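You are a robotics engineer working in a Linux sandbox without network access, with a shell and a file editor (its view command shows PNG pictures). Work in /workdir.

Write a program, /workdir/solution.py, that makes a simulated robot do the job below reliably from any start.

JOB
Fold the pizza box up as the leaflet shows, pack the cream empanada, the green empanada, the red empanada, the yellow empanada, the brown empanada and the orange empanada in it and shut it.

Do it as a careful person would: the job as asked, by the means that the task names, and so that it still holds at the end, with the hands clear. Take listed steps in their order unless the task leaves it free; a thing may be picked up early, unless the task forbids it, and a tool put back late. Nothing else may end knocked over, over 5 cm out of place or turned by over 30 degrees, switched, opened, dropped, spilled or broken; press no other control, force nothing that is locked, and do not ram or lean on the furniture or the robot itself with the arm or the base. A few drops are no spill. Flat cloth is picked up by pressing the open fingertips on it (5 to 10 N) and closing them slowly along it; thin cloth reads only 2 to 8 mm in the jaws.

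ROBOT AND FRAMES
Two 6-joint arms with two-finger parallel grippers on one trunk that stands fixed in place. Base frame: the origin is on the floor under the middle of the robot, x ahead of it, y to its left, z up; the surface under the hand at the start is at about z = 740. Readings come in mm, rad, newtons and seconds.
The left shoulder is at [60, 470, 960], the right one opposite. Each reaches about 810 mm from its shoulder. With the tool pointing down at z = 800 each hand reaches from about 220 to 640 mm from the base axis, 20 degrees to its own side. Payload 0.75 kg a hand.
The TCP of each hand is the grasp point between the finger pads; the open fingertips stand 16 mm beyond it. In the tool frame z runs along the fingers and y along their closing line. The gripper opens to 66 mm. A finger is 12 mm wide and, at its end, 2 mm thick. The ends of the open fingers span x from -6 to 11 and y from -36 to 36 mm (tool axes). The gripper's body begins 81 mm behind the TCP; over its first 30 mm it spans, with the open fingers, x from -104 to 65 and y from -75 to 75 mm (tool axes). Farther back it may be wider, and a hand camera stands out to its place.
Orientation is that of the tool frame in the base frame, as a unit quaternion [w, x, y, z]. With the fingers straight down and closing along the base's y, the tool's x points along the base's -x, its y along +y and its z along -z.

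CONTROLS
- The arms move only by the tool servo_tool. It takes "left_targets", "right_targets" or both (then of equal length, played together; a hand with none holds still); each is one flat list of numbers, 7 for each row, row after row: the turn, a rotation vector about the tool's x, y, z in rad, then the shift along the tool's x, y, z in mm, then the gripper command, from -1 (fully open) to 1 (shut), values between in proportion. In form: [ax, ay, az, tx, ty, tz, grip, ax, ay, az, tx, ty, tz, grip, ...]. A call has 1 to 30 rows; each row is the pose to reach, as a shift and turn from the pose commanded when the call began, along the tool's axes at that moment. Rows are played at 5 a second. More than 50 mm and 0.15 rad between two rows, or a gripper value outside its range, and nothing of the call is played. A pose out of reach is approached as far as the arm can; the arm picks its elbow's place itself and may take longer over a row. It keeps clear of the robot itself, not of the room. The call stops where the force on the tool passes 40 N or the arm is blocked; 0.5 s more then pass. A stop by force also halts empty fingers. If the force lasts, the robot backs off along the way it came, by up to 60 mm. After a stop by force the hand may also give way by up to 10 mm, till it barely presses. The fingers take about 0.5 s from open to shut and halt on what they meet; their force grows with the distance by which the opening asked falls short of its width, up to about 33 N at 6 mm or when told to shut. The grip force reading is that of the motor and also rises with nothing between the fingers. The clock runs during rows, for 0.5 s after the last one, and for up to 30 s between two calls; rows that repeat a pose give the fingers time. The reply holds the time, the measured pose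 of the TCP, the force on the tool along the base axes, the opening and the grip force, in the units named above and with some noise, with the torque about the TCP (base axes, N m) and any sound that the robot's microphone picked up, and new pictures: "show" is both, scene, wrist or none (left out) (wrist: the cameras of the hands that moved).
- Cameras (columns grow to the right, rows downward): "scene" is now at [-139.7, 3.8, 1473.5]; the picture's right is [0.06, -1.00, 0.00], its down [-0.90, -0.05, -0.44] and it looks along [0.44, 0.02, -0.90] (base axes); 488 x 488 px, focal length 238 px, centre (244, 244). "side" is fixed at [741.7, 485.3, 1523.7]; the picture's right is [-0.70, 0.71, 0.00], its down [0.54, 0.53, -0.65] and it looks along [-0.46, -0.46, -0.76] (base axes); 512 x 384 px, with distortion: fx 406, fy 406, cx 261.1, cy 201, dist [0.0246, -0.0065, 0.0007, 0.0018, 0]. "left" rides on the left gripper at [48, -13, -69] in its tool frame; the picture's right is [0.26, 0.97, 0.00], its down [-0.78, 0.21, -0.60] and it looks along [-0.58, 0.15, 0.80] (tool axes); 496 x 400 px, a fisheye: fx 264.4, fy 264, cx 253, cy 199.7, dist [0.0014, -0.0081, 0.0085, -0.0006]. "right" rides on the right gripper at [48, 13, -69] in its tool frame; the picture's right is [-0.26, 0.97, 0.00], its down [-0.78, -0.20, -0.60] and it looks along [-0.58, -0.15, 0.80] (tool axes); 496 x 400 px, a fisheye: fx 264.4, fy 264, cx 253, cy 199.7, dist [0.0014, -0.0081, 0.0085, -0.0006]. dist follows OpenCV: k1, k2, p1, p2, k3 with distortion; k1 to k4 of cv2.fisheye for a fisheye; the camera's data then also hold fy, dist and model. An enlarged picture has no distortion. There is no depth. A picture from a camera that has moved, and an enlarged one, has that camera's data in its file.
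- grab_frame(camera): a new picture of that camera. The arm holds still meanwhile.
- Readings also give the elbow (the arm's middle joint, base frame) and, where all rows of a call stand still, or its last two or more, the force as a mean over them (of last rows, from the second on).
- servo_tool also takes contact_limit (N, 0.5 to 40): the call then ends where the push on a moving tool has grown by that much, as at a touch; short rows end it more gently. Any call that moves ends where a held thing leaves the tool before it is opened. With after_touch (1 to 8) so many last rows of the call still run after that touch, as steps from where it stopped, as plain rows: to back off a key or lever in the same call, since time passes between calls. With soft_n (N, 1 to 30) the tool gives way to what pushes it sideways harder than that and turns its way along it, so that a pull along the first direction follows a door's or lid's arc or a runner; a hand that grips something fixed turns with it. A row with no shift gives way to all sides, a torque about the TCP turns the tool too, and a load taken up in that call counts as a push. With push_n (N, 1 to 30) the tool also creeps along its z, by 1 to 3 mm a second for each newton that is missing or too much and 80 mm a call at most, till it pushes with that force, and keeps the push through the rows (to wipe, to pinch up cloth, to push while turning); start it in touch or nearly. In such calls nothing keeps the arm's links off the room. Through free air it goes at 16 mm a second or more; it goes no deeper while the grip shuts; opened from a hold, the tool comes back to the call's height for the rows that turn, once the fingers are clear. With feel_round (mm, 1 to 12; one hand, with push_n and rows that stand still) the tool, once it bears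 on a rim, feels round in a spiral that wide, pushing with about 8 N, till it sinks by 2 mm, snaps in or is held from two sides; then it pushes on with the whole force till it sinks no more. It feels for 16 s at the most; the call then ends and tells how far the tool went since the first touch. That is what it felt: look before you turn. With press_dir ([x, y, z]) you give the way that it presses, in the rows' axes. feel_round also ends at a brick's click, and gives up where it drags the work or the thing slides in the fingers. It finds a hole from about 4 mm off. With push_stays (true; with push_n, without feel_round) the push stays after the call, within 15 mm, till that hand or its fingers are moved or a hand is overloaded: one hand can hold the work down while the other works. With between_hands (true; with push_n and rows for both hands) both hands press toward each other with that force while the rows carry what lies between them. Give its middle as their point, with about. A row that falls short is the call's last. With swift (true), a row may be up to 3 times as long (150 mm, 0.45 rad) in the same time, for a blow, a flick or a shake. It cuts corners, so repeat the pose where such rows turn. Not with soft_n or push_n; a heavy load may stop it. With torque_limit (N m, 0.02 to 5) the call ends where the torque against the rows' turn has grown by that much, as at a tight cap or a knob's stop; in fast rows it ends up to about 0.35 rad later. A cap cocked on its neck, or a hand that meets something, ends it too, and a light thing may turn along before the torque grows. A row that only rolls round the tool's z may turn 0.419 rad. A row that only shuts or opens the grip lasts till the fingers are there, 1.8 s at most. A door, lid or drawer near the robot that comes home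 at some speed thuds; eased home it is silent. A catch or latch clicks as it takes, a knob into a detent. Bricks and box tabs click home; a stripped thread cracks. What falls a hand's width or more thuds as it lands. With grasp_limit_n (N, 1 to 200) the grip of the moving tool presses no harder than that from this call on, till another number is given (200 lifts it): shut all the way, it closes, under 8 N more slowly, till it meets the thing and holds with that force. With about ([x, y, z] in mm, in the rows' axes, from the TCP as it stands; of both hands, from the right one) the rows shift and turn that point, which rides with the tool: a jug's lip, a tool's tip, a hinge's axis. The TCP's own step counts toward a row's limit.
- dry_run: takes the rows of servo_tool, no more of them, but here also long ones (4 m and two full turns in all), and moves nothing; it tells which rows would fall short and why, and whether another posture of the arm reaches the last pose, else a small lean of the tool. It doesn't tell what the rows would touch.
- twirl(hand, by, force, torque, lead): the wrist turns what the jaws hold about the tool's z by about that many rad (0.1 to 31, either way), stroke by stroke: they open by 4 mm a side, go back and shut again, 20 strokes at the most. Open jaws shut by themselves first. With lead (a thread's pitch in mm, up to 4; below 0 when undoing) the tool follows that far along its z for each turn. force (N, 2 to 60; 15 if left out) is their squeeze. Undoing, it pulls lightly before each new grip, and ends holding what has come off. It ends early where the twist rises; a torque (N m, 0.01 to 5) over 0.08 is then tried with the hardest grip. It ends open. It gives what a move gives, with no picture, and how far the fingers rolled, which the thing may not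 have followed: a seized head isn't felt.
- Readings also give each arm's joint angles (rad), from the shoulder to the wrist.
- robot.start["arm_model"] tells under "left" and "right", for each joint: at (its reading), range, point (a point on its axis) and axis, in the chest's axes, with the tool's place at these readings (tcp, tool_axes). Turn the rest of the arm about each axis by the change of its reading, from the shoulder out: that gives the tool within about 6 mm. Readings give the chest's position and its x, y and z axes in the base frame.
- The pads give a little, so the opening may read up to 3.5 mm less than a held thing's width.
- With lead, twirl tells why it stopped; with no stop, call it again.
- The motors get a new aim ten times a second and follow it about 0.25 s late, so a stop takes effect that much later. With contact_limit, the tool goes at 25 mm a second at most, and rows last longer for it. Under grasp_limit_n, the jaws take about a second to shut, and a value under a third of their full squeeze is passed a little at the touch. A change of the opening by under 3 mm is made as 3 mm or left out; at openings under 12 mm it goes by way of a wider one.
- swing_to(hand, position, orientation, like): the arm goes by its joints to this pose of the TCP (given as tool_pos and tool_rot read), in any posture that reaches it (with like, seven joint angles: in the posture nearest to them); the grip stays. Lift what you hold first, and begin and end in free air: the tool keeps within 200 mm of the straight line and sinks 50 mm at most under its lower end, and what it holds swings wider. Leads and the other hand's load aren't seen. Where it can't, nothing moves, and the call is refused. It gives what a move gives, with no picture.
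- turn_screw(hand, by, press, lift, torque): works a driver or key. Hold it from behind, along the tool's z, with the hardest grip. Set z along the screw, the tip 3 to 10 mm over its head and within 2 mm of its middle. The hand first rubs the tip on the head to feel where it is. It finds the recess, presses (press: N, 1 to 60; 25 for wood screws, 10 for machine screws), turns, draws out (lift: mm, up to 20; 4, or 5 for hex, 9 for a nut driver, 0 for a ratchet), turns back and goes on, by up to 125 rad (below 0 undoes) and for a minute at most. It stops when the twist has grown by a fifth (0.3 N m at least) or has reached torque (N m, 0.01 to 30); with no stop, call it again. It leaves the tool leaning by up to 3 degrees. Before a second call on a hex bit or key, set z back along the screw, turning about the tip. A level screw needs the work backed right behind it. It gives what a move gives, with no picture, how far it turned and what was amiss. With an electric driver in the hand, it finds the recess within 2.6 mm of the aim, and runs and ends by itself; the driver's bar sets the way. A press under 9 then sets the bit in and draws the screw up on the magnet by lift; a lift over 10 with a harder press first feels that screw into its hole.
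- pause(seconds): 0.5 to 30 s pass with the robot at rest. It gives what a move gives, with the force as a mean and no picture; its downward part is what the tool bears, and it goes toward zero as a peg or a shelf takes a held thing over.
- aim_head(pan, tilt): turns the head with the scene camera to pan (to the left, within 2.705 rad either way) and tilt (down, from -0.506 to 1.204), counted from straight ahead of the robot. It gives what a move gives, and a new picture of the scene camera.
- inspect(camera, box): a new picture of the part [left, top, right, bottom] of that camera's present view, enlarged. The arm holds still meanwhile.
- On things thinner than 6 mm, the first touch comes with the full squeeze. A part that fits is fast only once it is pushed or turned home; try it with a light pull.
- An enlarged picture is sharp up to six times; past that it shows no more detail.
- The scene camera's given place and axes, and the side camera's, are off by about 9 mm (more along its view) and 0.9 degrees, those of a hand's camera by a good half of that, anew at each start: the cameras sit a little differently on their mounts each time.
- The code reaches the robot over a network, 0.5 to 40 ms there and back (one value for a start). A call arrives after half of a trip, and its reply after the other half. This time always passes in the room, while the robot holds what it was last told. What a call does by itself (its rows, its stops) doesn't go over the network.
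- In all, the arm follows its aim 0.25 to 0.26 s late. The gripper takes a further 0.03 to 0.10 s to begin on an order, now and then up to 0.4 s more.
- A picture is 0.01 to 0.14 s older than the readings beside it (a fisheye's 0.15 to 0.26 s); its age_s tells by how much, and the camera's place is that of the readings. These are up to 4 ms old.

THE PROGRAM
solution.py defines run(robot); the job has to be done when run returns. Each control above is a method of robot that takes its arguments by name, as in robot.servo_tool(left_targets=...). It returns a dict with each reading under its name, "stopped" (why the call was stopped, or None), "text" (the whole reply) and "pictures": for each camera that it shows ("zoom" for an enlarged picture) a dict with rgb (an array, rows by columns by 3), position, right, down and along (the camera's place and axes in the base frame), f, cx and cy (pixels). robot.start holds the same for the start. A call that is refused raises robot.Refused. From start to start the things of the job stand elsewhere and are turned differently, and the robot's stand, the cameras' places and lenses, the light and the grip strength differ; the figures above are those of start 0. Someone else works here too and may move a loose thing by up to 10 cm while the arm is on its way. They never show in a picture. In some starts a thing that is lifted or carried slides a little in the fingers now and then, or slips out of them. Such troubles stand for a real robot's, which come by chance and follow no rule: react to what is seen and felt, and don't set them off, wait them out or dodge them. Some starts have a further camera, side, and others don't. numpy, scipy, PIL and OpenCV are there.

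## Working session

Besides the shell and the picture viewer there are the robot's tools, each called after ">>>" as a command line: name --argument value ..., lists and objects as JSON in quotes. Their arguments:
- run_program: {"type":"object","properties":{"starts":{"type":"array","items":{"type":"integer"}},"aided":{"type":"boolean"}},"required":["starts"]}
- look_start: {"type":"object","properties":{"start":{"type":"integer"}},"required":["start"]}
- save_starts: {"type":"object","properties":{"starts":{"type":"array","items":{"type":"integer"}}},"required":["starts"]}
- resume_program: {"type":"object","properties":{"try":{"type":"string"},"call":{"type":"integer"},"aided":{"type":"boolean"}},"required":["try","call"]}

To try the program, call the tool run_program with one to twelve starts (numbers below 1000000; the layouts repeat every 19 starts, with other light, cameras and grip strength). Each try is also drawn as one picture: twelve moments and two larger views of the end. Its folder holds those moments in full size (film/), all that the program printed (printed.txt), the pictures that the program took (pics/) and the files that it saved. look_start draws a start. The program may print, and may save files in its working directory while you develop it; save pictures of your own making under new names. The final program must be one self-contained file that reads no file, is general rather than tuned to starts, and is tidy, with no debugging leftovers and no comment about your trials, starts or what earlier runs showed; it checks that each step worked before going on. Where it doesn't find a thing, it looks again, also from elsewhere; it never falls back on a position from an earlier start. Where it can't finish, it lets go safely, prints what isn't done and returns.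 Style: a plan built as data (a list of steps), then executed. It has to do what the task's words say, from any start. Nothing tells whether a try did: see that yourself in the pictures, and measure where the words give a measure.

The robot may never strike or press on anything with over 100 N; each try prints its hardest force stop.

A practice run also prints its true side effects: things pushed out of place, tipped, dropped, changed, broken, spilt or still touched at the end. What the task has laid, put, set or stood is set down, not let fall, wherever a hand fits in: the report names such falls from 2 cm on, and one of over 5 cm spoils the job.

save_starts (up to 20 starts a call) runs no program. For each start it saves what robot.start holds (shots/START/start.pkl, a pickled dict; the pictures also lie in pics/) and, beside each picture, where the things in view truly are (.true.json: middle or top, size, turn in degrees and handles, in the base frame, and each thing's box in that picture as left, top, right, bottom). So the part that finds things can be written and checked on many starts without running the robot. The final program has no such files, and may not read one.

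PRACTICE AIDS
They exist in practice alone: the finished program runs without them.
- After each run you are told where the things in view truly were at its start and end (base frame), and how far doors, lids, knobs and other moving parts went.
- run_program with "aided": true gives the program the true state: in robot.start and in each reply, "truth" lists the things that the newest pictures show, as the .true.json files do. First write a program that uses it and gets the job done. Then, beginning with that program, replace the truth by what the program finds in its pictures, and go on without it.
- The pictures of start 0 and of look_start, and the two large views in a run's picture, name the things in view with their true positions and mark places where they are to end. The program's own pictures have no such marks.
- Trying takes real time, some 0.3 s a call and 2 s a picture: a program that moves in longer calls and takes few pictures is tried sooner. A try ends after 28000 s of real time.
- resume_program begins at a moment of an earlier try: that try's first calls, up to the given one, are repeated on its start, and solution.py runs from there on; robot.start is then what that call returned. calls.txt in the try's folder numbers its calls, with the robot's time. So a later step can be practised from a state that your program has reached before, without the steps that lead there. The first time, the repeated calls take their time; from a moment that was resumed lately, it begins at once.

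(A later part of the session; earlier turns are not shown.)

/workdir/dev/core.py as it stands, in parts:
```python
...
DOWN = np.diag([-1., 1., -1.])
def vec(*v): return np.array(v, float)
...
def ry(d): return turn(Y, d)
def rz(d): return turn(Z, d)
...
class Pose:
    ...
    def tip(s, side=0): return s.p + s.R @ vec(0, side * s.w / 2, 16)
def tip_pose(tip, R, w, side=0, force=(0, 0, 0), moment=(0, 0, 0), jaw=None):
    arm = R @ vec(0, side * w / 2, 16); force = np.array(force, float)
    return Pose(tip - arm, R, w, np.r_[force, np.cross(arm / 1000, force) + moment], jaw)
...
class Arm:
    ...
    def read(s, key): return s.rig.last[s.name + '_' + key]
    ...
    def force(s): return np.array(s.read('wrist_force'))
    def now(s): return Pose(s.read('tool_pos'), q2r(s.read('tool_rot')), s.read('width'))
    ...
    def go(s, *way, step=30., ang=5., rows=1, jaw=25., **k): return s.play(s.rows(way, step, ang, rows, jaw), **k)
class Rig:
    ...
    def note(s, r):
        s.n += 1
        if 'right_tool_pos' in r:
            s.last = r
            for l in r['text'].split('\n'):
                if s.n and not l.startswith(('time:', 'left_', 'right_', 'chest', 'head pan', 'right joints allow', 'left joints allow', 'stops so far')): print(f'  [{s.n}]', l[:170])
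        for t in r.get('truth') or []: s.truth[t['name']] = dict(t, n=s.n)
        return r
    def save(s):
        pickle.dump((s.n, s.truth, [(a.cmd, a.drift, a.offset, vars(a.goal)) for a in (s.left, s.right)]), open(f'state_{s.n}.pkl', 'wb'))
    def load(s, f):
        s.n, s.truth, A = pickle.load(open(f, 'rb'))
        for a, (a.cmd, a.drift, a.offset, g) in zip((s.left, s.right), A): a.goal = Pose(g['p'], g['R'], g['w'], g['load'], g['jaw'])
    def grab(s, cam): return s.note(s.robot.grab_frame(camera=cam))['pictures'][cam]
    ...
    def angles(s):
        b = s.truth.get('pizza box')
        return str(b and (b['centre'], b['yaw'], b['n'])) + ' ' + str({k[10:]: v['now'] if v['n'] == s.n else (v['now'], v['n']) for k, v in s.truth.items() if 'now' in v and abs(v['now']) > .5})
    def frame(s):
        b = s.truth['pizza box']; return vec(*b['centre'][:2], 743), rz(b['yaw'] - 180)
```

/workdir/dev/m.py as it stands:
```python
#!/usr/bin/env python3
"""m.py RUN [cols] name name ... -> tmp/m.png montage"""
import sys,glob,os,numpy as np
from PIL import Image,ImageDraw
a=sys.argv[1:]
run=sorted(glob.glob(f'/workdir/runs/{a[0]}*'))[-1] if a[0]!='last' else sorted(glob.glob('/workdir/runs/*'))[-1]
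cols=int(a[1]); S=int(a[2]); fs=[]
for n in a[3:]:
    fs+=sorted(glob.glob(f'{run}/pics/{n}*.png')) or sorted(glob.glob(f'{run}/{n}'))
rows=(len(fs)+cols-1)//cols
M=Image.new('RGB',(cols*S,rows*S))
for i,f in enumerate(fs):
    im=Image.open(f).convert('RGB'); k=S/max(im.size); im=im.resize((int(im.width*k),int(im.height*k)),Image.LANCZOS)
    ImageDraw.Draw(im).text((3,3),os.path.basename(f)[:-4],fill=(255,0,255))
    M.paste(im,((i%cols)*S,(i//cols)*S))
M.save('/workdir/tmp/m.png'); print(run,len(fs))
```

View /workdir/tmp/r_010_zoom.png

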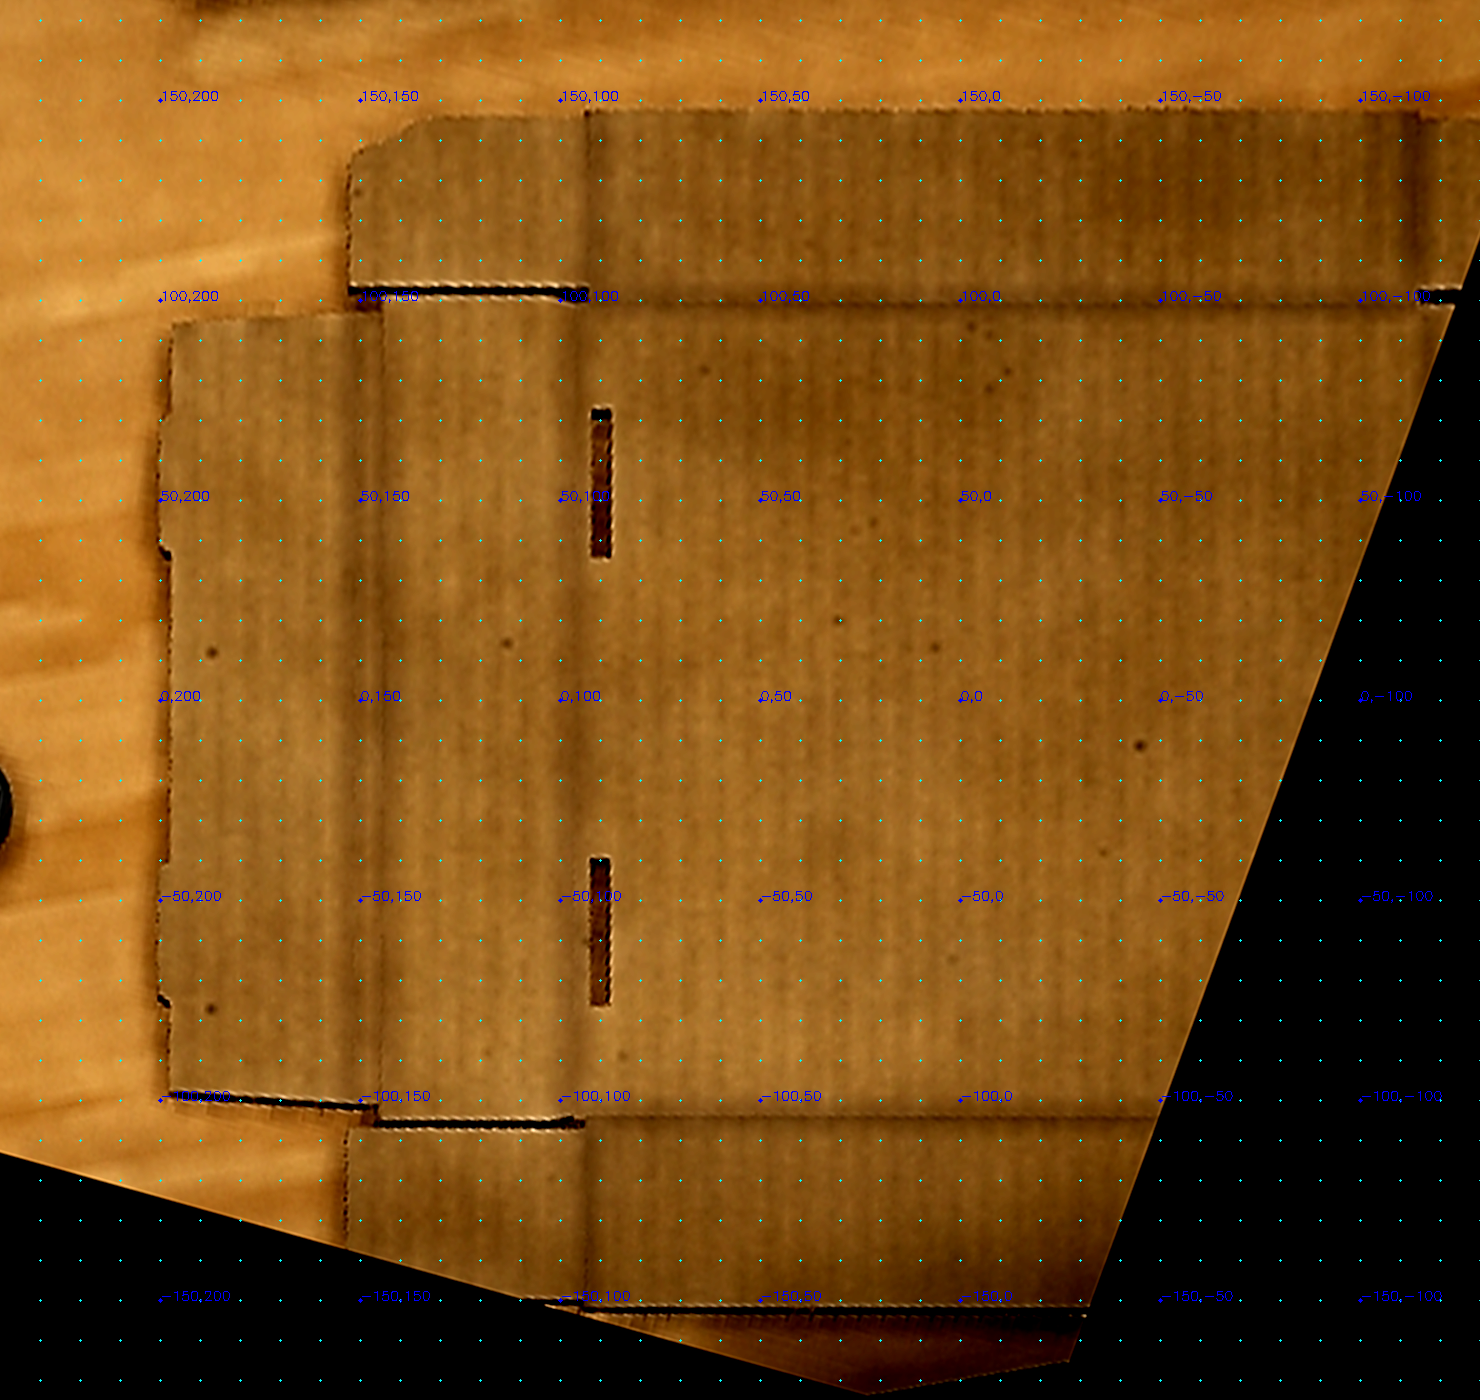

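```bash
cd /workdir && python dev/m.py 002 2 640 004_zoom 005_zoom 006_zoom 007_zoom
```

```text
/workdir/runs/002_start18 4
```

View /workdir/tmp/m.png

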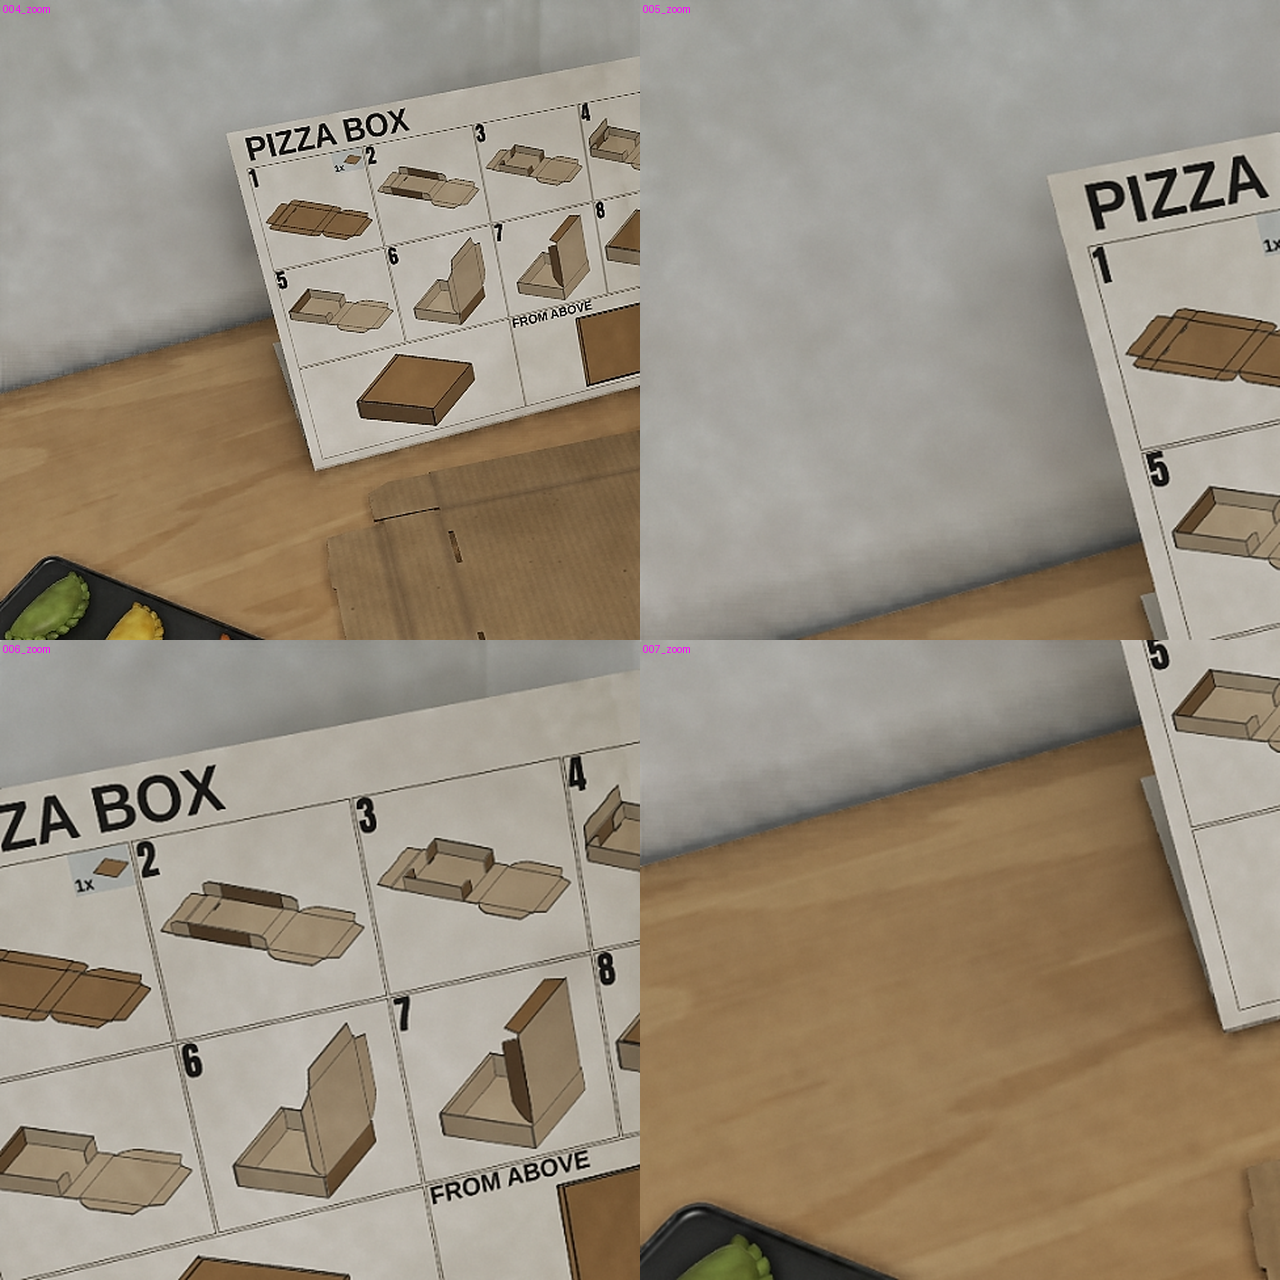

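```bash
cd /workdir && cat > dev/p4.py <<'EOF'
def run(robot):
    g=Rig(robot); a=g.right; g.load('/workdir/runs/030_start18/state_15.pkl'); c,B=g.frame()
    RR=lambda L: B@ry(L)@rz(90)@DOWN
    def P(x,z,L,w,P=0,f=0,M=0,jaw=None,side=1): return tip_pose(c+B@vec(x,0,z),RR(L),w,side,B@vec(-f,0,-P),B@vec(0,-M,0),jaw)
    def rep(tag):
        c2,B2=g.frame()
        n=a.now(); print(g.n,tag,'tips',B2.T@(n.tip(1)-c2),B2.T@(n.tip(-1)-c2),'F',B.T@a.force(),'M %.2f'%(B.T@a.read('moment'))[1],'w',n.w,'gf',a.read('finger_force'),g.angles())
    for k in range(3):
        c,B=g.frame(); th=g.truth['pizza box left side']['now']
        w=48*np.cos(np.radians(th))
        a.go(P(97,55,0,62),P(97,8,0,62),free=True,show='wrist'); rep('above')
        a.go(P(97,0,0,62),P(97,0,0,62,20,2),step=4,show='none')
        a.go(P(97,0,0,w+8,24,4,jaw=0),rows=4,jaw=70,grasp_limit_n=200,show='wrist'); rep('closed')
        for L in (-15,-30,-45):
            w=a.now().w
            a.go(P(97,0,L,w,24,4,.6,jaw=0),ang=3,show='wrist'); rep(f'roll {L}')
        a.go(P(97,0,-45,a.now().w,15,0,0.2,jaw=0),P(97,0,-20,a.now().w,10,0,0,jaw=0),ang=5,show='wrist'); rep('back')
        a.go(P(97,0,-15,50,10,0,0),rows=2,jaw=70,show='wrist'); rep('open')
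        a.go(P(95,15,-10,60),P(92,60,0,60),show='wrist',free=True); rep('up'); g.save()
EOF
cat dev/core.py dev/p4.py > solution.py
```

```text
(no output)
```

>>> resume_program --try "030_start18" --call 15 --aided true

```text
start 18: the program ran to its end; ended at 71 s after 27 calls; force stops 1, the hardest at 42 N; side effects: none; picture: runs/031_start18/film.png
truly, at the start (base frame, mm): pizza box middle [383.0, -314.0, 741.0], turned 170.0 degrees; empanada middle [460.0, 176.0, 754.0], turned 134.0 degrees; pizza box inside top [383.0, -316.0, 743.0], turned 170.0 degrees; empanada middle [524.0, 101.0, 754.0], turned 124.0 degrees; empanada middle [401.0, 126.0, 754.0], turned 127.0 degrees; empanada middle [465.0, 50.0, 754.0], turned 137.0 degrees; empanada middle [341.0, 75.0, 754.0], turned 135.0 degrees; empanada middle [405.0, 0.0, 754.0], turned 126.0 degrees; baking sheet middle [434.0, 89.0, 744.0], turned 130.0 degrees; pizza box front wall middle [405.0, -185.0, 741.0], turned to -0.0 degrees (shut 90.0, open 0.0); pizza box right front ear middle [282.0, -162.0, 741.0], turned to -0.0 degrees (shut 90.0, open 0.0); pizza box right side middle [259.0, -293.0, 741.0], turned to 0.0 degrees (shut 90.0, open 0.0); pizza box wall top middle [410.0, -158.0, 741.0], turned to 0.0 degrees (shut 90.0, open 0.0); pizza box inner wall middle [414.0, -132.0, 741.0], turned to 0.0 degrees (shut 90.0, open 0.0); pizza box left front ear middle [529.0, -205.0, 741.0], turned to -0.0 degrees (shut 90.0, open 0.0); pizza box left side middle [507.0, -336.0, 741.0], turned to 0.0 degrees (shut 90.0, open 0.0)
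truly, at the end (base frame, mm): pizza box middle [350.0, -337.0, 742.0], turned -172.0 degrees; empanada middle [460.0, 176.0, 754.0], turned 134.0 degrees; pizza box inside top [350.0, -339.0, 743.0], turned -172.0 degrees; empanada middle [524.0, 101.0, 754.0], turned 124.0 degrees; empanada middle [401.0, 126.0, 754.0], turned 127.0 degrees; empanada middle [465.0, 50.0, 754.0], turned 137.0 degrees; empanada middle [341.0, 75.0, 754.0], turned 135.0 degrees; empanada middle [405.0, 0.0, 754.0], turned 126.0 degrees; pizza box left side middle [459.0, -323.0, 764.0], turned to 68.3 degrees (shut 90.0, open 0.0); pizza box left back ear middle [476.0, -452.0, 764.0], turned to 0.1 degrees (shut 90.0, open 0.0); pizza box left front ear middle [442.0, -192.0, 764.0], turned to -0.5 degrees (shut 90.0, open 0.0); pizza box leaflet middle [673.0, -359.0, 873.0], turned -95.0 degrees; pizza box back wall middle [367.0, -467.0, 742.0], turned to 0.0 degrees (shut 90.0, open 0.0); pizza box front wall middle [333.0, -208.0, 742.0], turned to 0.3 degrees (shut 90.0, open 0.0); pizza box wall top middle [329.0, -181.0, 742.0], turned to 0.0 degrees (shut 90.0, open 0.0); pizza box inner wall middle [326.0, -154.0, 742.0], turned to 0.0 degrees (shut 90.0, open 0.0)
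truly, parts that move: pizza box front wall turns from 90 (shut) to 0 (open) degrees: -0 at the start, -0 to 0.9 on the way, 0.3 at the end; pizza box right front ear turns from 90 (shut) to 0 (open) degrees: -0 at the start, -0 to -0 on the way, -0 at the end; pizza box right side turns from 90 (shut) to 0 (open) degrees: 0 at the start, 0 to 0.1 on the way, 0.1 at the end; pizza box wall top turns from 90 (shut) to 0 (open) degrees: 0 at the start, 0 to 0 on the way, 0 at the end; pizza box inner wall turns from 90 (shut) to 0 (open) degrees: 0 at the start, 0 to 0 on the way, 0 at the end; pizza box left front ear turns from 90 (shut) to 0 (open) degrees: -0 at the start, -0.6 to 0.2 on the way, -0.5 at the end; pizza box left side turns from 90 (shut) to 0 (open) degrees: 0 at the start, 0 to 123.5 on the way, 68.3 at the end; pizza box left back ear turns from 90 (shut) to 0 (open) degrees: 0.1 at the start, 0.1 to 0.1 on the way, 0.1 at the end
.7] [156.   -0.7   8.3] F [-0.1  0.1  1.7] M 0.03 w 60.3 gf 0.1 ([362.0, -323.0, 742.0], 176.0, 25) {'left side': 41.6}
27 closed tips [100.8  -3.1   0. ] [103.4  -3.2  -0. ] F [ 2.3 -1.5 18.1] M 0.25 w 2.6 gf 20.3 ([374.0, -326.0, 741.0], 178.0, 27) {'left side': 86.5}
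28 roll -15 tips [100.4  -4.9   0.3] [102.2  -5.    0.8] F [ 7.9  1.2 14. ] M 0.26 w 1.9 gf 32.9 ([359.0, -326.0, 741.0], 178.0, 28) {'left side': 102.5}
29 roll -30 tips [100.5  -7.1   0.7] [102.4  -7.3   1.8] F [ 3.7 -1.8 16.6] M 0.61 w 2.2 gf 33.3 ([357.0, -325.0, 741.0], 178.0, 29) {'left side': 113.7}
30 roll -45 tips [100.9  -7.7   0.9] [106.2  -8.2   6. ] F [ 0.4 -7.2 33.5] M 2.19 w 7.4 gf 32.8 ([357.0, -325.0, 741.0], 178.0, 30) {'left side': 120.6}
31 back tips [99.6 -5.7  0.7] [101.3  -5.8   1.3] F [-1.5  0.7  7.7] M -0.03 w 1.9 gf 33.0 ([363.0, -329.0, 741.0], -178.0, 31) {'front wall': 0.9, 'left front ear': -0.6, 'left side': 110.0}
32 open tips [99.5 -1.6  0. ] [148.4  -5.9  12.8] F [-9.9 -2.1 17.3] M 0.45 w 50.7 gf 1.3 ([355.0, -330.0, 741.0], -178.0, 32) {'front wall': 0.8, 'left side': 65.4}
33 up tips [101.1  -2.3  60.2] [160.7  -8.5  60.6] F [-1.   0.4 -2. ] M -0.04 w 59.9 gf 0.2 ([355.0, -330.0, 741.0], -178.0, 33) {'front wall': 0.8, 'left side': 65.4}
34 above tips [94.7 -0.9  9.5] [157.6  -0.9   9.1] F [0.7 1.  1.3] M 0.06 w 62.9 gf 0.1 ([355.0, -330.0, 741.0], -178.0, 34) {'front wall': 0.8, 'left side': 65.4}
36 closed tips [100.6  -3.5   0.3] [102.5  -3.6   0.3] F [ 8.2  0.9 13.6] M 0.14 w 1.9 gf 33.1 ([364.0, -331.0, 741.0], -176.0, 36) {'front wall': 0.6, 'left side': 90.4}
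37 roll -15 tips [100.   -5.    0.2] [101.9  -5.2   0.7] F [ 5.8  0.2 17.2] M 0.22 w 1.9 gf 33.0 ([351.0, -334.0, 741.0], -175.0, 37) {'left side': 103.5}
38 roll -30 tips [100.3  -6.2   0.7] [102.2  -6.4   1.8] F [ 1.7 -0.2 20.8] M 0.50 w 2.2 gf 33.0 ([351.0, -334.0, 741.0], -175.0, 38) {'left side': 114.0}
39 roll -45 tips [101.2  -5.2   1. ] [105.1  -5.6   4.8] F [-1.1 -7.6 35.3] M 1.73 w 5.5 gf 32.3 ([350.0, -334.0, 741.0], -176.0, 39) {'left side': 123.5}
40 back tips [99.4 -4.4  0.9] [101.2  -4.5   1.5] F [-4.4  0.3 12.9] M 0.01 w 1.9 gf 32.9 ([356.0, -337.0, 741.0], -172.0, 40) {'left side': 109.8}
41 open tips [99.2 -0.7  0.2] [147.7  -4.2  13.1] F [-8.9 -1.6 17.8] M 0.51 w 50.3 gf 0.9 ([351.0, -336.0, 741.0], -173.0, 41) {'left side': 68.4}
42 up tips [98.9 -2.  56.5] [158.9  -7.9  56.9] F [-0.9  1.  -1.1] M -0.04 w 60.3 gf 0.1 ([350.0, -337.0, 742.0], -172.0, 42) {'left side': 68.3}
```

```bash
cd /workdir && head -14 runs/031_start18/printed.txt | cut -c1-260; python dev/m.py 031 4 380 016 018 019 020 021 022 023 024 027 028 029 030
```

```text
16 above tips [94.5 -1.   6.8] [157.   -0.9   6.6] F [0.  0.6 0.5] M 0.04 w 62.5 gf 0.1 ([364.0, -317.0, 742.0], 172.0, 16) {'left side': 19.6}
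18 closed tips [113.1  -0.7   7.1] [141.6  -1.1   7.5] F [ 7.6  2.1 20.8] M 0.61 w 28.5 gf 33.1 ([364.0, -317.0, 741.0], 172.0, 18) {'left side': 32.6}
19 roll -15 tips [111.8  -0.   12. ] [136.   -1.1  19.1] F [10.2  1.7 22.7] M 0.48 w 25.2 gf 32.2 ([361.0, -320.0, 741.0], 173.0, 19) {'left side': 51.2}
20 roll -30 tips [108.7  -1.   13.8] [130.2  -2.3  26.9] F [ 3.4 -2.2 28.7] M 0.51 w 25.2 gf 33.0 ([361.0, -320.0, 741.0], 173.0, 20) {'left side': 65.7}
  [21] stopped in row 5 (right hand): the force on the tool passed its limit at 42 N (the readings are from after the stop); the commanded pose is now the measured one
21 roll -45 tips [108.2  -1.7  13.6] [130.8  -3.7  31.5] F [-3.2 -0.5  6.1] M 0.26 w 28.9 gf 14.0 ([357.0, -320.0, 741.0], 174.0, 21) {'left side': 64.3}
22 back tips [111.8   0.3  26.3] [124.   -0.5  31.5] F [-2.2 -1.  26.4] M 0.32 w 13.3 gf 32.5 ([375.0, -321.0, 741.0], 175.0, 22) {'left side': 68.8}
23 open tips [94.6 -1.6  0.3] [143.2  -5.2  12.9] F [-5.1 -2.2  5.8] M 0.11 w 50.3 gf 0.7 ([364.0, -323.0, 741.0], 176.0, 23) {'left side': 41.6}
24 up tips [96.6  1.5 64.1] [156.7  -3.   64.7] F [-0.4 -0.1 -2.6] M -0.01 w 60.3 gf 0.1 ([362.0, -323.0, 742.0], 176.0, 24) {'left side': 41.6}
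25 above tips [95.7 -0.6  8.7] [156.   -0.7   8.3] F [-0.1  0.1  1.7] M 0.03 w 60.3 gf 0.1 ([362.0, -323.0, 742.0], 176.0, 25) {'left side': 41.6}
27 closed tips [100.8  -3.1   0. ] [103.4  -3.2  -0. ] F [ 2.3 -1.5 18.1] M 0.25 w 2.6 gf 20.3 ([374.0, -326.0, 741.0], 178.0, 27) {'left side': 86.5}
28 roll -15 tips [100.4  -4.9   0.3] [102.2  -5.    0.8] F [ 7.9  1.2 14. ] M 0.26 w 1.9 gf 32.9 ([359.0, -326.0, 741.0], 178.0, 28) {'left side': 102.5}
29 roll -30 tips [100.5  -7.1   0.7] [102.4  -7.3   1.8] F [ 3.7 -1.8 16.6] M 0.61 w 2.2 gf 33.3 ([357.0, -325.0, 741.0], 178.0, 29) {'left side': 113.7}
30 roll -45 tips [100.9  -7.7   0.9] [106.2  -8.2   6. ] F [ 0.4 -7.2 33.5] M 2.19 w 7.4 gf 32.8 ([357.0, -325.0, 741.0], 178.0, 30) {'left side': 120.6}
/workdir/runs/031_start18 6
```

View /workdir/tmp/m.png

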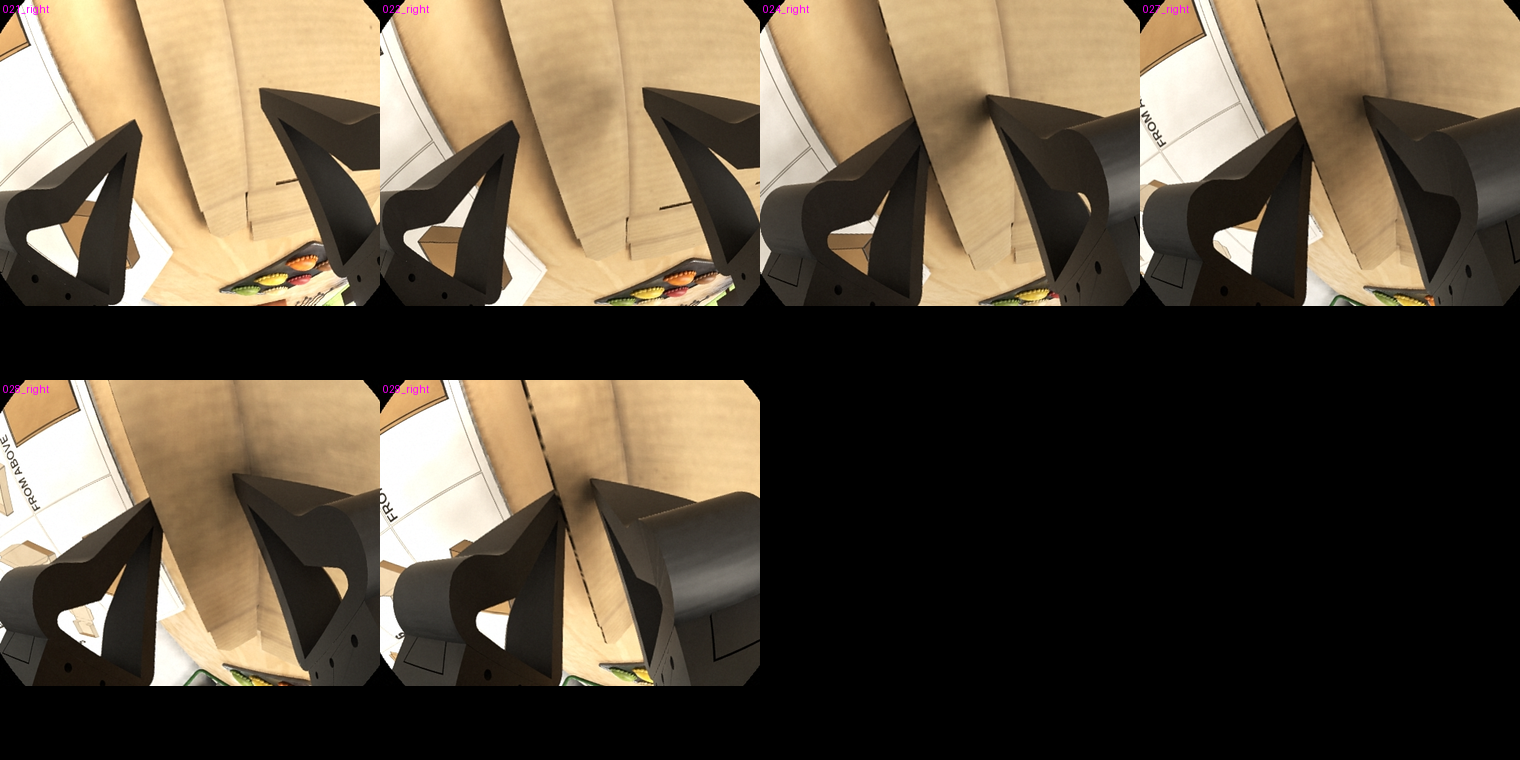

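```bash
cd /workdir && cat > dev/p5.py <<'EOF'
def run(robot):
    g=Rig(robot); a=g.right; g.load('/workdir/runs/031_start18/state_42.pkl'); c,B=g.frame()
    RR=lambda L: B@ry(L)@rz(90)@DOWN
    def P(x,z,L,w,P=0,f=0,M=0,jaw=None,side=1): return tip_pose(c+B@vec(x,0,z),RR(L),w,side,B@vec(-f,0,-P),B@vec(0,-M,0),jaw)
    def rep(tag):
        c2,B2=g.frame()
        n=a.now(); print(g.n,tag,'tip',B2.T@(n.tip(1)-c2),'F',B.T@a.force(),'M %.2f'%(B.T@a.read('moment'))[1],'w',n.w,'gf',a.read('finger_force'),g.angles())
    a.go(P(92,55,0,50),P(94,8,0,50),P(94,0,0,50,15),step=8,show='none')
    a.go(P(94,0,0,30,15),P(96,0,0,10,15),P(99,0,0,2,15,jaw=0),rows=3,show='wrist'); rep('closed')
    a.go(P(99,0,-25,2,12,0,.3,jaw=0),show='wrist'); rep('roll')
    g.note(robot.pause(seconds=30)); g.grab('right'); rep('held')
    a.go(P(99,0,0,2,12,0,0,jaw=0),show='none')
    a.go(P(97,0,0,40,12),rows=6,show='wrist'); rep('open')
    for k in range(2):
        a.go(P(99,0,0,2,15,jaw=0),rows=4,show='none')
        for _ in range(3):
            a.go(P(99,0,-30,2,12,0,.6,jaw=0),show='none'); a.go(P(99,0,0,2,12,0,0,jaw=0),show='none')
        a.go(P(97,0,0,40,12),rows=6,show='wrist'); rep('open after 3')
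    a.go(P(99,0,0,2,15,jaw=0),rows=4,show='none')
    for L in (-10,-15,-20,-25,-30,-35,-40):
        a.go(P(99,0,L,2,12,0,.3+max(0,-L-22)*.1,jaw=0),show='wrist'); rep(f'roll {L}')
    g.note(robot.pause(seconds=30)); g.grab('right'); rep('held')
    a.go(P(99,0,0,2,12,0,0,jaw=0),show='none')
    a.go(P(97,0,0,40,12),rows=6,show='wrist'); rep('open')
    g.note(robot.pause(seconds=30)); g.grab('right'); rep('waited'); g.save()
EOF
cat dev/core.py dev/p5.py > solution.py
```

```text
(no output)
```

>>> resume_program --try "031_start18" --call 42 --aided true

```text
start 18: the program ran to its end; ended at 216 s after 37 calls; force stops 2, the hardest at 50 N; side effects: pz box is still touched; picture: runs/032_start18/film.png
truly, at the start (base frame, mm): pizza box middle [383.0, -314.0, 741.0], turned 170.0 degrees; empanada middle [460.0, 176.0, 754.0], turned 134.0 degrees; pizza box inside top [383.0, -316.0, 743.0], turned 170.0 degrees; empanada middle [524.0, 101.0, 754.0], turned 124.0 degrees; empanada middle [401.0, 126.0, 754.0], turned 127.0 degrees; empanada middle [465.0, 50.0, 754.0], turned 137.0 degrees; empanada middle [341.0, 75.0, 754.0], turned 135.0 degrees; empanada middle [405.0, 0.0, 754.0], turned 126.0 degrees; baking sheet middle [434.0, 89.0, 744.0], turned 130.0 degrees; pizza box front wall middle [405.0, -185.0, 741.0], turned to -0.0 degrees (shut 90.0, open 0.0); pizza box right front ear middle [282.0, -162.0, 741.0], turned to -0.0 degrees (shut 90.0, open 0.0); pizza box right side middle [259.0, -293.0, 741.0], turned to 0.0 degrees (shut 90.0, open 0.0); pizza box wall top middle [410.0, -158.0, 741.0], turned to 0.0 degrees (shut 90.0, open 0.0); pizza box inner wall middle [414.0, -132.0, 741.0], turned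 to 0.0 degrees (shut 90.0, open 0.0); pizza box left front ear middle [529.0, -205.0, 741.0], turned to -0.0 degrees (shut 90.0, open 0.0); pizza box left side middle [507.0, -336.0, 741.0], turned to 0.0 degrees (shut 90.0, open 0.0)
truly, at the end (base frame, mm): pizza box middle [353.0, -354.0, 741.0], turned -166.0 degrees; empanada middle [460.0, 176.0, 754.0], turned 134.0 degrees; pizza box inside top [353.0, -356.0, 743.0], turned -166.0 degrees; empanada middle [524.0, 101.0, 754.0], turned 124.0 degrees; empanada middle [401.0, 126.0, 754.0], turned 127.0 degrees; empanada middle [465.0, 50.0, 754.0], turned 137.0 degrees; empanada middle [341.0, 75.0, 754.0], turned 135.0 degrees; empanada middle [405.0, 0.0, 754.0], turned 126.0 degrees; pizza box left side middle [457.0, -328.0, 765.0], turned to 74.9 degrees (shut 90.0, open 0.0); pizza box left front ear middle [425.0, -199.0, 765.0], turned to -1.1 degrees (shut 90.0, open 0.0); pizza box left back ear middle [490.0, -454.0, 764.0], turned to -1.1 degrees (shut 90.0, open 0.0); pizza box front wall middle [320.0, -228.0, 742.0], turned to 0.7 degrees (shut 90.0, open 0.0); pizza box back wall middle [385.0, -481.0, 741.0], turned to 0.0 degrees (shut 90.0, open 0.0); pizza box wall top middle [313.0, -201.0, 742.0], turned to -0.0 degrees (shut 90.0, open 0.0); pizza box inner wall middle [307.0, -175.0, 742.0], turned to 0.0 degrees (shut 90.0, open 0.0); pizza box leaflet middle [673.0, -359.0, 873.0], turned -95.0 degrees
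truly, parts that move: pizza box front wall turns from 90 (shut) to 0 (open) degrees: -0 at the start, -0 to 1 on the way, 0.7 at the end; pizza box right front ear turns from 90 (shut) to 0 (open) degrees: -0 at the start, -0 to -0 on the way, -0 at the end; pizza box right side turns from 90 (shut) to 0 (open) degrees: 0 at the start, 0 to 1.5 on the way, 1 at the end; pizza box wall top turns from 90 (shut) to 0 (open) degrees: 0 at the start, 0 to 0 on the way, -0 at the end; pizza box inner wall turns from 90 (shut) to 0 (open) degrees: 0 at the start, 0 to 0 on the way, 0 at the end; pizza box left front ear turns from 90 (shut) to 0 (open) degrees: -0 at the start, -5.3 to 0.2 on the way, -1.1 at the end; pizza box left side turns from 90 (shut) to 0 (open) degrees: 0 at the start, 0 to 137.2 on the way, 74.9 at the end; pizza box left back ear turns from 90 (shut) to 0 (open) degrees: 0.1 at the start, -5.3 to 0.1 on the way, -1.1 at the end
  3.3] M 0.05 w 40.3 gf 0.0 ([344.0, -348.0, 741.0], -168.0, 57) {'front wall': 0.6, 'left side': 68.4}
  [59] stopped in row 7 (right hand): the force on the tool passed its limit at 50 N (the readings are from after the stop); the commanded pose is now the measured one
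65 open after 3 tip [93.2  8.8  0.3] F [-8.4 -0.5 11.6] M 0.25 w 40.7 gf 2.8 ([352.0, -353.0, 741.0], -166.0, 65) {'right side': (1.3, 63), 'left front ear': -1.1, 'left side': 74.9, 'left back ear': -1.1}
67 roll -10 tip [100.1   5.8   0.4] F [ 3.8 -0.   2.1] M 0.31 w 1.9 gf 33.2 ([349.0, -352.0, 742.0], -168.0, 67) {'right side': 1.1, 'left front ear': -1.1, 'left side': 98.1, 'left back ear': -1.1}
68 roll -15 tip [100.1   5.3   0.4] F [ 3.4 -0.2  2.7] M 0.41 w 1.9 gf 33.5 ([349.0, -352.0, 742.0], -168.0, 68) {'right side': 1.1, 'left front ear': -1.1, 'left side': 101.7, 'left back ear': -1.1}
69 roll -20 tip [100.    4.7   0.3] F [ 3.7 -0.6  3.2] M 0.50 w 2.2 gf 33.4 ([349.0, -352.0, 741.0], -168.0, 69) {'right side': 1.1, 'left front ear': -1.1, 'left side': 104.7, 'left back ear': -1.1}
70 roll -25 tip [100.4   5.9   0.7] F [3.  0.6 1.5] M 0.74 w 2.2 gf 32.5 ([349.0, -351.0, 742.0], -169.0, 70) {'right side': 1.1, 'left front ear': -1.1, 'left side': 108.8, 'left back ear': -1.1}
71 roll -30 tip [100.4   3.1   1. ] F [1.8 0.8 5.2] M 1.15 w 2.6 gf 33.2 ([348.0, -349.0, 742.0], -168.0, 71) {'right side': 1.0, 'left front ear': -1.1, 'left side': 112.8, 'left back ear': -1.1}
72 roll -35 tip [101.2   4.9   1.1] F [-1.  -1.6 13.3] M 2.00 w 3.3 gf 33.0 ([347.0, -350.0, 742.0], -169.0, 72) {'right side': 1.0, 'left front ear': -1.1, 'left side': 116.4, 'left back ear': -1.1}
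73 roll -40 tip [100.1   3.6   1.2] F [-0.5  0.6 11.2] M 2.12 w 5.5 gf 33.1 ([349.0, -348.0, 742.0], -168.0, 73) {'right side': 1.0, 'left front ear': -1.1, 'left side': 119.3, 'left back ear': -1.1}
75 held tip [100.4   4.5   1.5] F [0.3 0.4 4.5] M 0.44 w 2.2 gf 32.9 ([350.0, -348.0, 742.0], -168.0, 75) {'right side': 1.0, 'left front ear': -1.1, 'left side': 125.0, 'left back ear': -1.1}
77 open tip [94.1  9.9  0.1] F [-6.1  0.2 10.3] M 0.24 w 40.3 gf 1.8 ([352.0, -354.0, 741.0], -166.0, 77) {'front wall': 0.7, 'right side': (1.0, 75), 'left front ear': -1.1, 'left side': 74.9, 'left back ear': -1.1}
79 waited tip [94.1 10.   0.3] F [-4.4 -0.4 11.5] M 0.39 w 40.0 gf 1.5 ([353.0, -354.0, 741.0], -166.0, 79) {'front wall': 0.7, 'right side': (1.0, 75), 'left front ear': -1.1, 'left side': 74.9, 'left back ear': -1.1}
```

```bash
cd /workdir && head -8 runs/032_start18/printed.txt | cut -c1-230; python dev/m.py 032 4 380 '0[6-9]*right' '1*right'; ls runs/032_start18/pics | tr '\n' ' '
```

```text
44 closed tip [100.4  -1.4   0.2] F [ 3.1 -0.1  6.8] M -0.06 w 1.9 gf 33.1 ([344.0, -340.0, 741.0], -172.0, 44) {'left side': 89.2}
45 roll tip [100.5  -4.2   0.5] F [2.2 1.1 2.7] M 0.38 w 2.2 gf 33.1 ([344.0, -342.0, 742.0], -170.0, 45) {'left side': 109.8}
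47 held tip [100.6  -3.6   0.4] F [2.1 0.5 0.8] M 0.22 w 1.9 gf 33.0 ([344.0, -342.0, 741.0], -170.0, 47) {'left side': 112.5}
49 open tip [96.1  0.3  0.2] F [-8.9 -1.2 13.9] M 0.29 w 40.3 gf 2.9 ([344.0, -345.0, 741.0], -168.0, 49) {'left side': 68.3}
  [56] right hand out of reach, approached as far as the arm can: row 1 (row 1: the arm can't take that pose from this posture; short by 8.0 mm and 0.035 rad)
57 open after 3 tip [98.2  1.2  1.1] F [-4.  -0.6  3.3] M 0.05 w 40.3 gf 0.0 ([344.0, -348.0, 741.0], -168.0, 57) {'front wall': 0.6, 'left side': 68.4}
  [59] stopped in row 7 (right hand): the force on the tool passed its limit at 50 N (the readings are from after the stop); the commanded pose is now the measured one
65 open after 3 tip [93.2  8.8  0.3] F [-8.4 -0.5 11.6] M 0.25 w 40.7 gf 2.8 ([352.0, -353.0, 741.0], -166.0, 65) {'right side': (1.3, 63), 'left front ear': -1.1, 'left side': 74.9, 'left back ear': -1.1}
/workdir/runs/032_start18 15
055_right.json 055_right.png 058_right.json 058_right.png 060_right.json 060_right.png 063_right.json 063_right.png 065_right.json 065_right.png 075_right.json 075_right.png 085_right.json 085_right.png 088_right.json 088_right.png 089_right.json 089_right.png 090_right.json 090_right.png 091_right.json 091_right.png 092_right.json 092_right.png 093_right.json 093_right.png 094_right.json 094_right.png 097_right.json 097_right.png 099_right.json 099_right.png 102_right.json 102_right.png 
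```

```bash
cd /workdir && tail -32 runs/032_start18/calls.txt | cut -c1-200; cat runs/032_start18/pics/094_right.json; python - <<'EOF'
import pickle
s=pickle.load(open('shots/18/start.pkl','rb'))
print(s['arm_model']['right']); print(s['text'][:1500])
EOF
```

```text
48 110.8 s servo_tool
49 112.5 s servo_tool
50 113.8 s servo_tool
51 116.0 s servo_tool
52 118.0 s servo_tool
53 120.2 s servo_tool
54 122.2 s servo_tool
55 124.2 s servo_tool
56 125.0 s servo_tool
57 126.7 s servo_tool
58 128.0 s servo_tool
59 130.1 s servo_tool
60 133.2 s servo_tool
61 135.2 s servo_tool
62 137.4 s servo_tool
63 139.5 s servo_tool
64 141.6 s servo_tool
65 143.3 s servo_tool
66 144.7 s servo_tool
67 145.7 s servo_tool
68 146.4 s servo_tool
69 147.3 s servo_tool
70 148.2 s servo_tool
71 149.1 s servo_tool
72 149.9 s servo_tool
73 151.0 s servo_tool
74 181.5 s pause
75 181.5 s grab_frame
76 184.2 s servo_tool
77 186.0 s servo_tool
78 216.5 s pause
79 216.5 s grab_frame
{"position": [389.7, -379.5, 802.2], "right": [-0.7626, 0.179, -0.6217], "down": [-0.3185, 0.7325, 0.6016], "along": [0.5631, 0.6568, -0.5016], "f": 264.4, "cx": 253.0, "cy": 199.7, "fy": 264.0, "dist": [0.0014, -0.0081, 0.0085, -0.0006], "model": "fisheye", "age_s": 0.189}{'at': [0.68434, 0.03351, 0.0, 1.62193, 0.00105, 1.50604, 0.68295], 'range': [[-3.05433, 3.05433], [-1.81514, 1.22173], [0.0, 0.0], [0.03491, 3.10669], [-3.05433, 3.05433], [-1.8326, 2.19911], [-3.05433, 3.05433]], 'point': [[60.0, -470.0, -48.1], [60.0, -470.0, 0.0], [60.0, -470.0, 0.0], [113.9, -426.0, 297.8], [268.3, -300.0, 280.9], [345.5, -237.0, 272.5], [343.8, -238.3, 167.7]], 'axis': [[0.0, 0.0, 1.0], [-0.6322, 0.7748, 0.0], [0.0, 0.0, 0.0], [-0.6322, 0.7748, 0.0], [0.7721, 0.6299, -0.0846], [-0.6321, 0.7749, 0.001], [-0.0161, -0.0118, -0.9998]],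 'slides': [False, False, False, False, False, False, False], 'tcp': [342.4, -239.4, 72.7], 'tool_axes': [[-0.9999, -0.0005, 0.0153], [-0.0006, 0.9999, -0.0118], [-0.0153, -0.0118, -0.9998]]}
time: 0.0
left_tool_pos: [330.6, 125.3, 1003.0]
left_tool_rot: [-0.007, 0.001, 1.0, 0.009]
left_wrist_force: [-0.2, 0.5, -0.1]
left_moment: [0.0, -0.01, -0.01]
left_width: 65.9
left_finger_force: 0.0
left_joint angles: [0.904, 0.295, 0.0, 1.367, 0.002, 1.503, 0.902]
left_elbow: [149.0, 357.2, 1230.0]
right_tool_pos: [342.3, -239.6, 1032.7]
right_tool_rot: [-0.008, 0.0, 1.0, -0.006]
right_wrist_force: [1.0, -0.2, 0.0]
right_moment: [0.04, 0.0, 0.03]
right_width: 65.9
right_finger_force: 0.1
right_joint angles: [0.684, 0.033, 0.0, 1.621, 0.002, 1.506, 0.682]
right_elbow: [114.0, -426.0, 1257.9]
chest position: [-0.0, -0.0, 960.0]
chest axes: [[1.0, -0.0002, 0.0], [0.0002, 1.0, 0.0], [0.0, 0.0, 1.0]]
head pan, tilt: [-0.223, 0.841]
```

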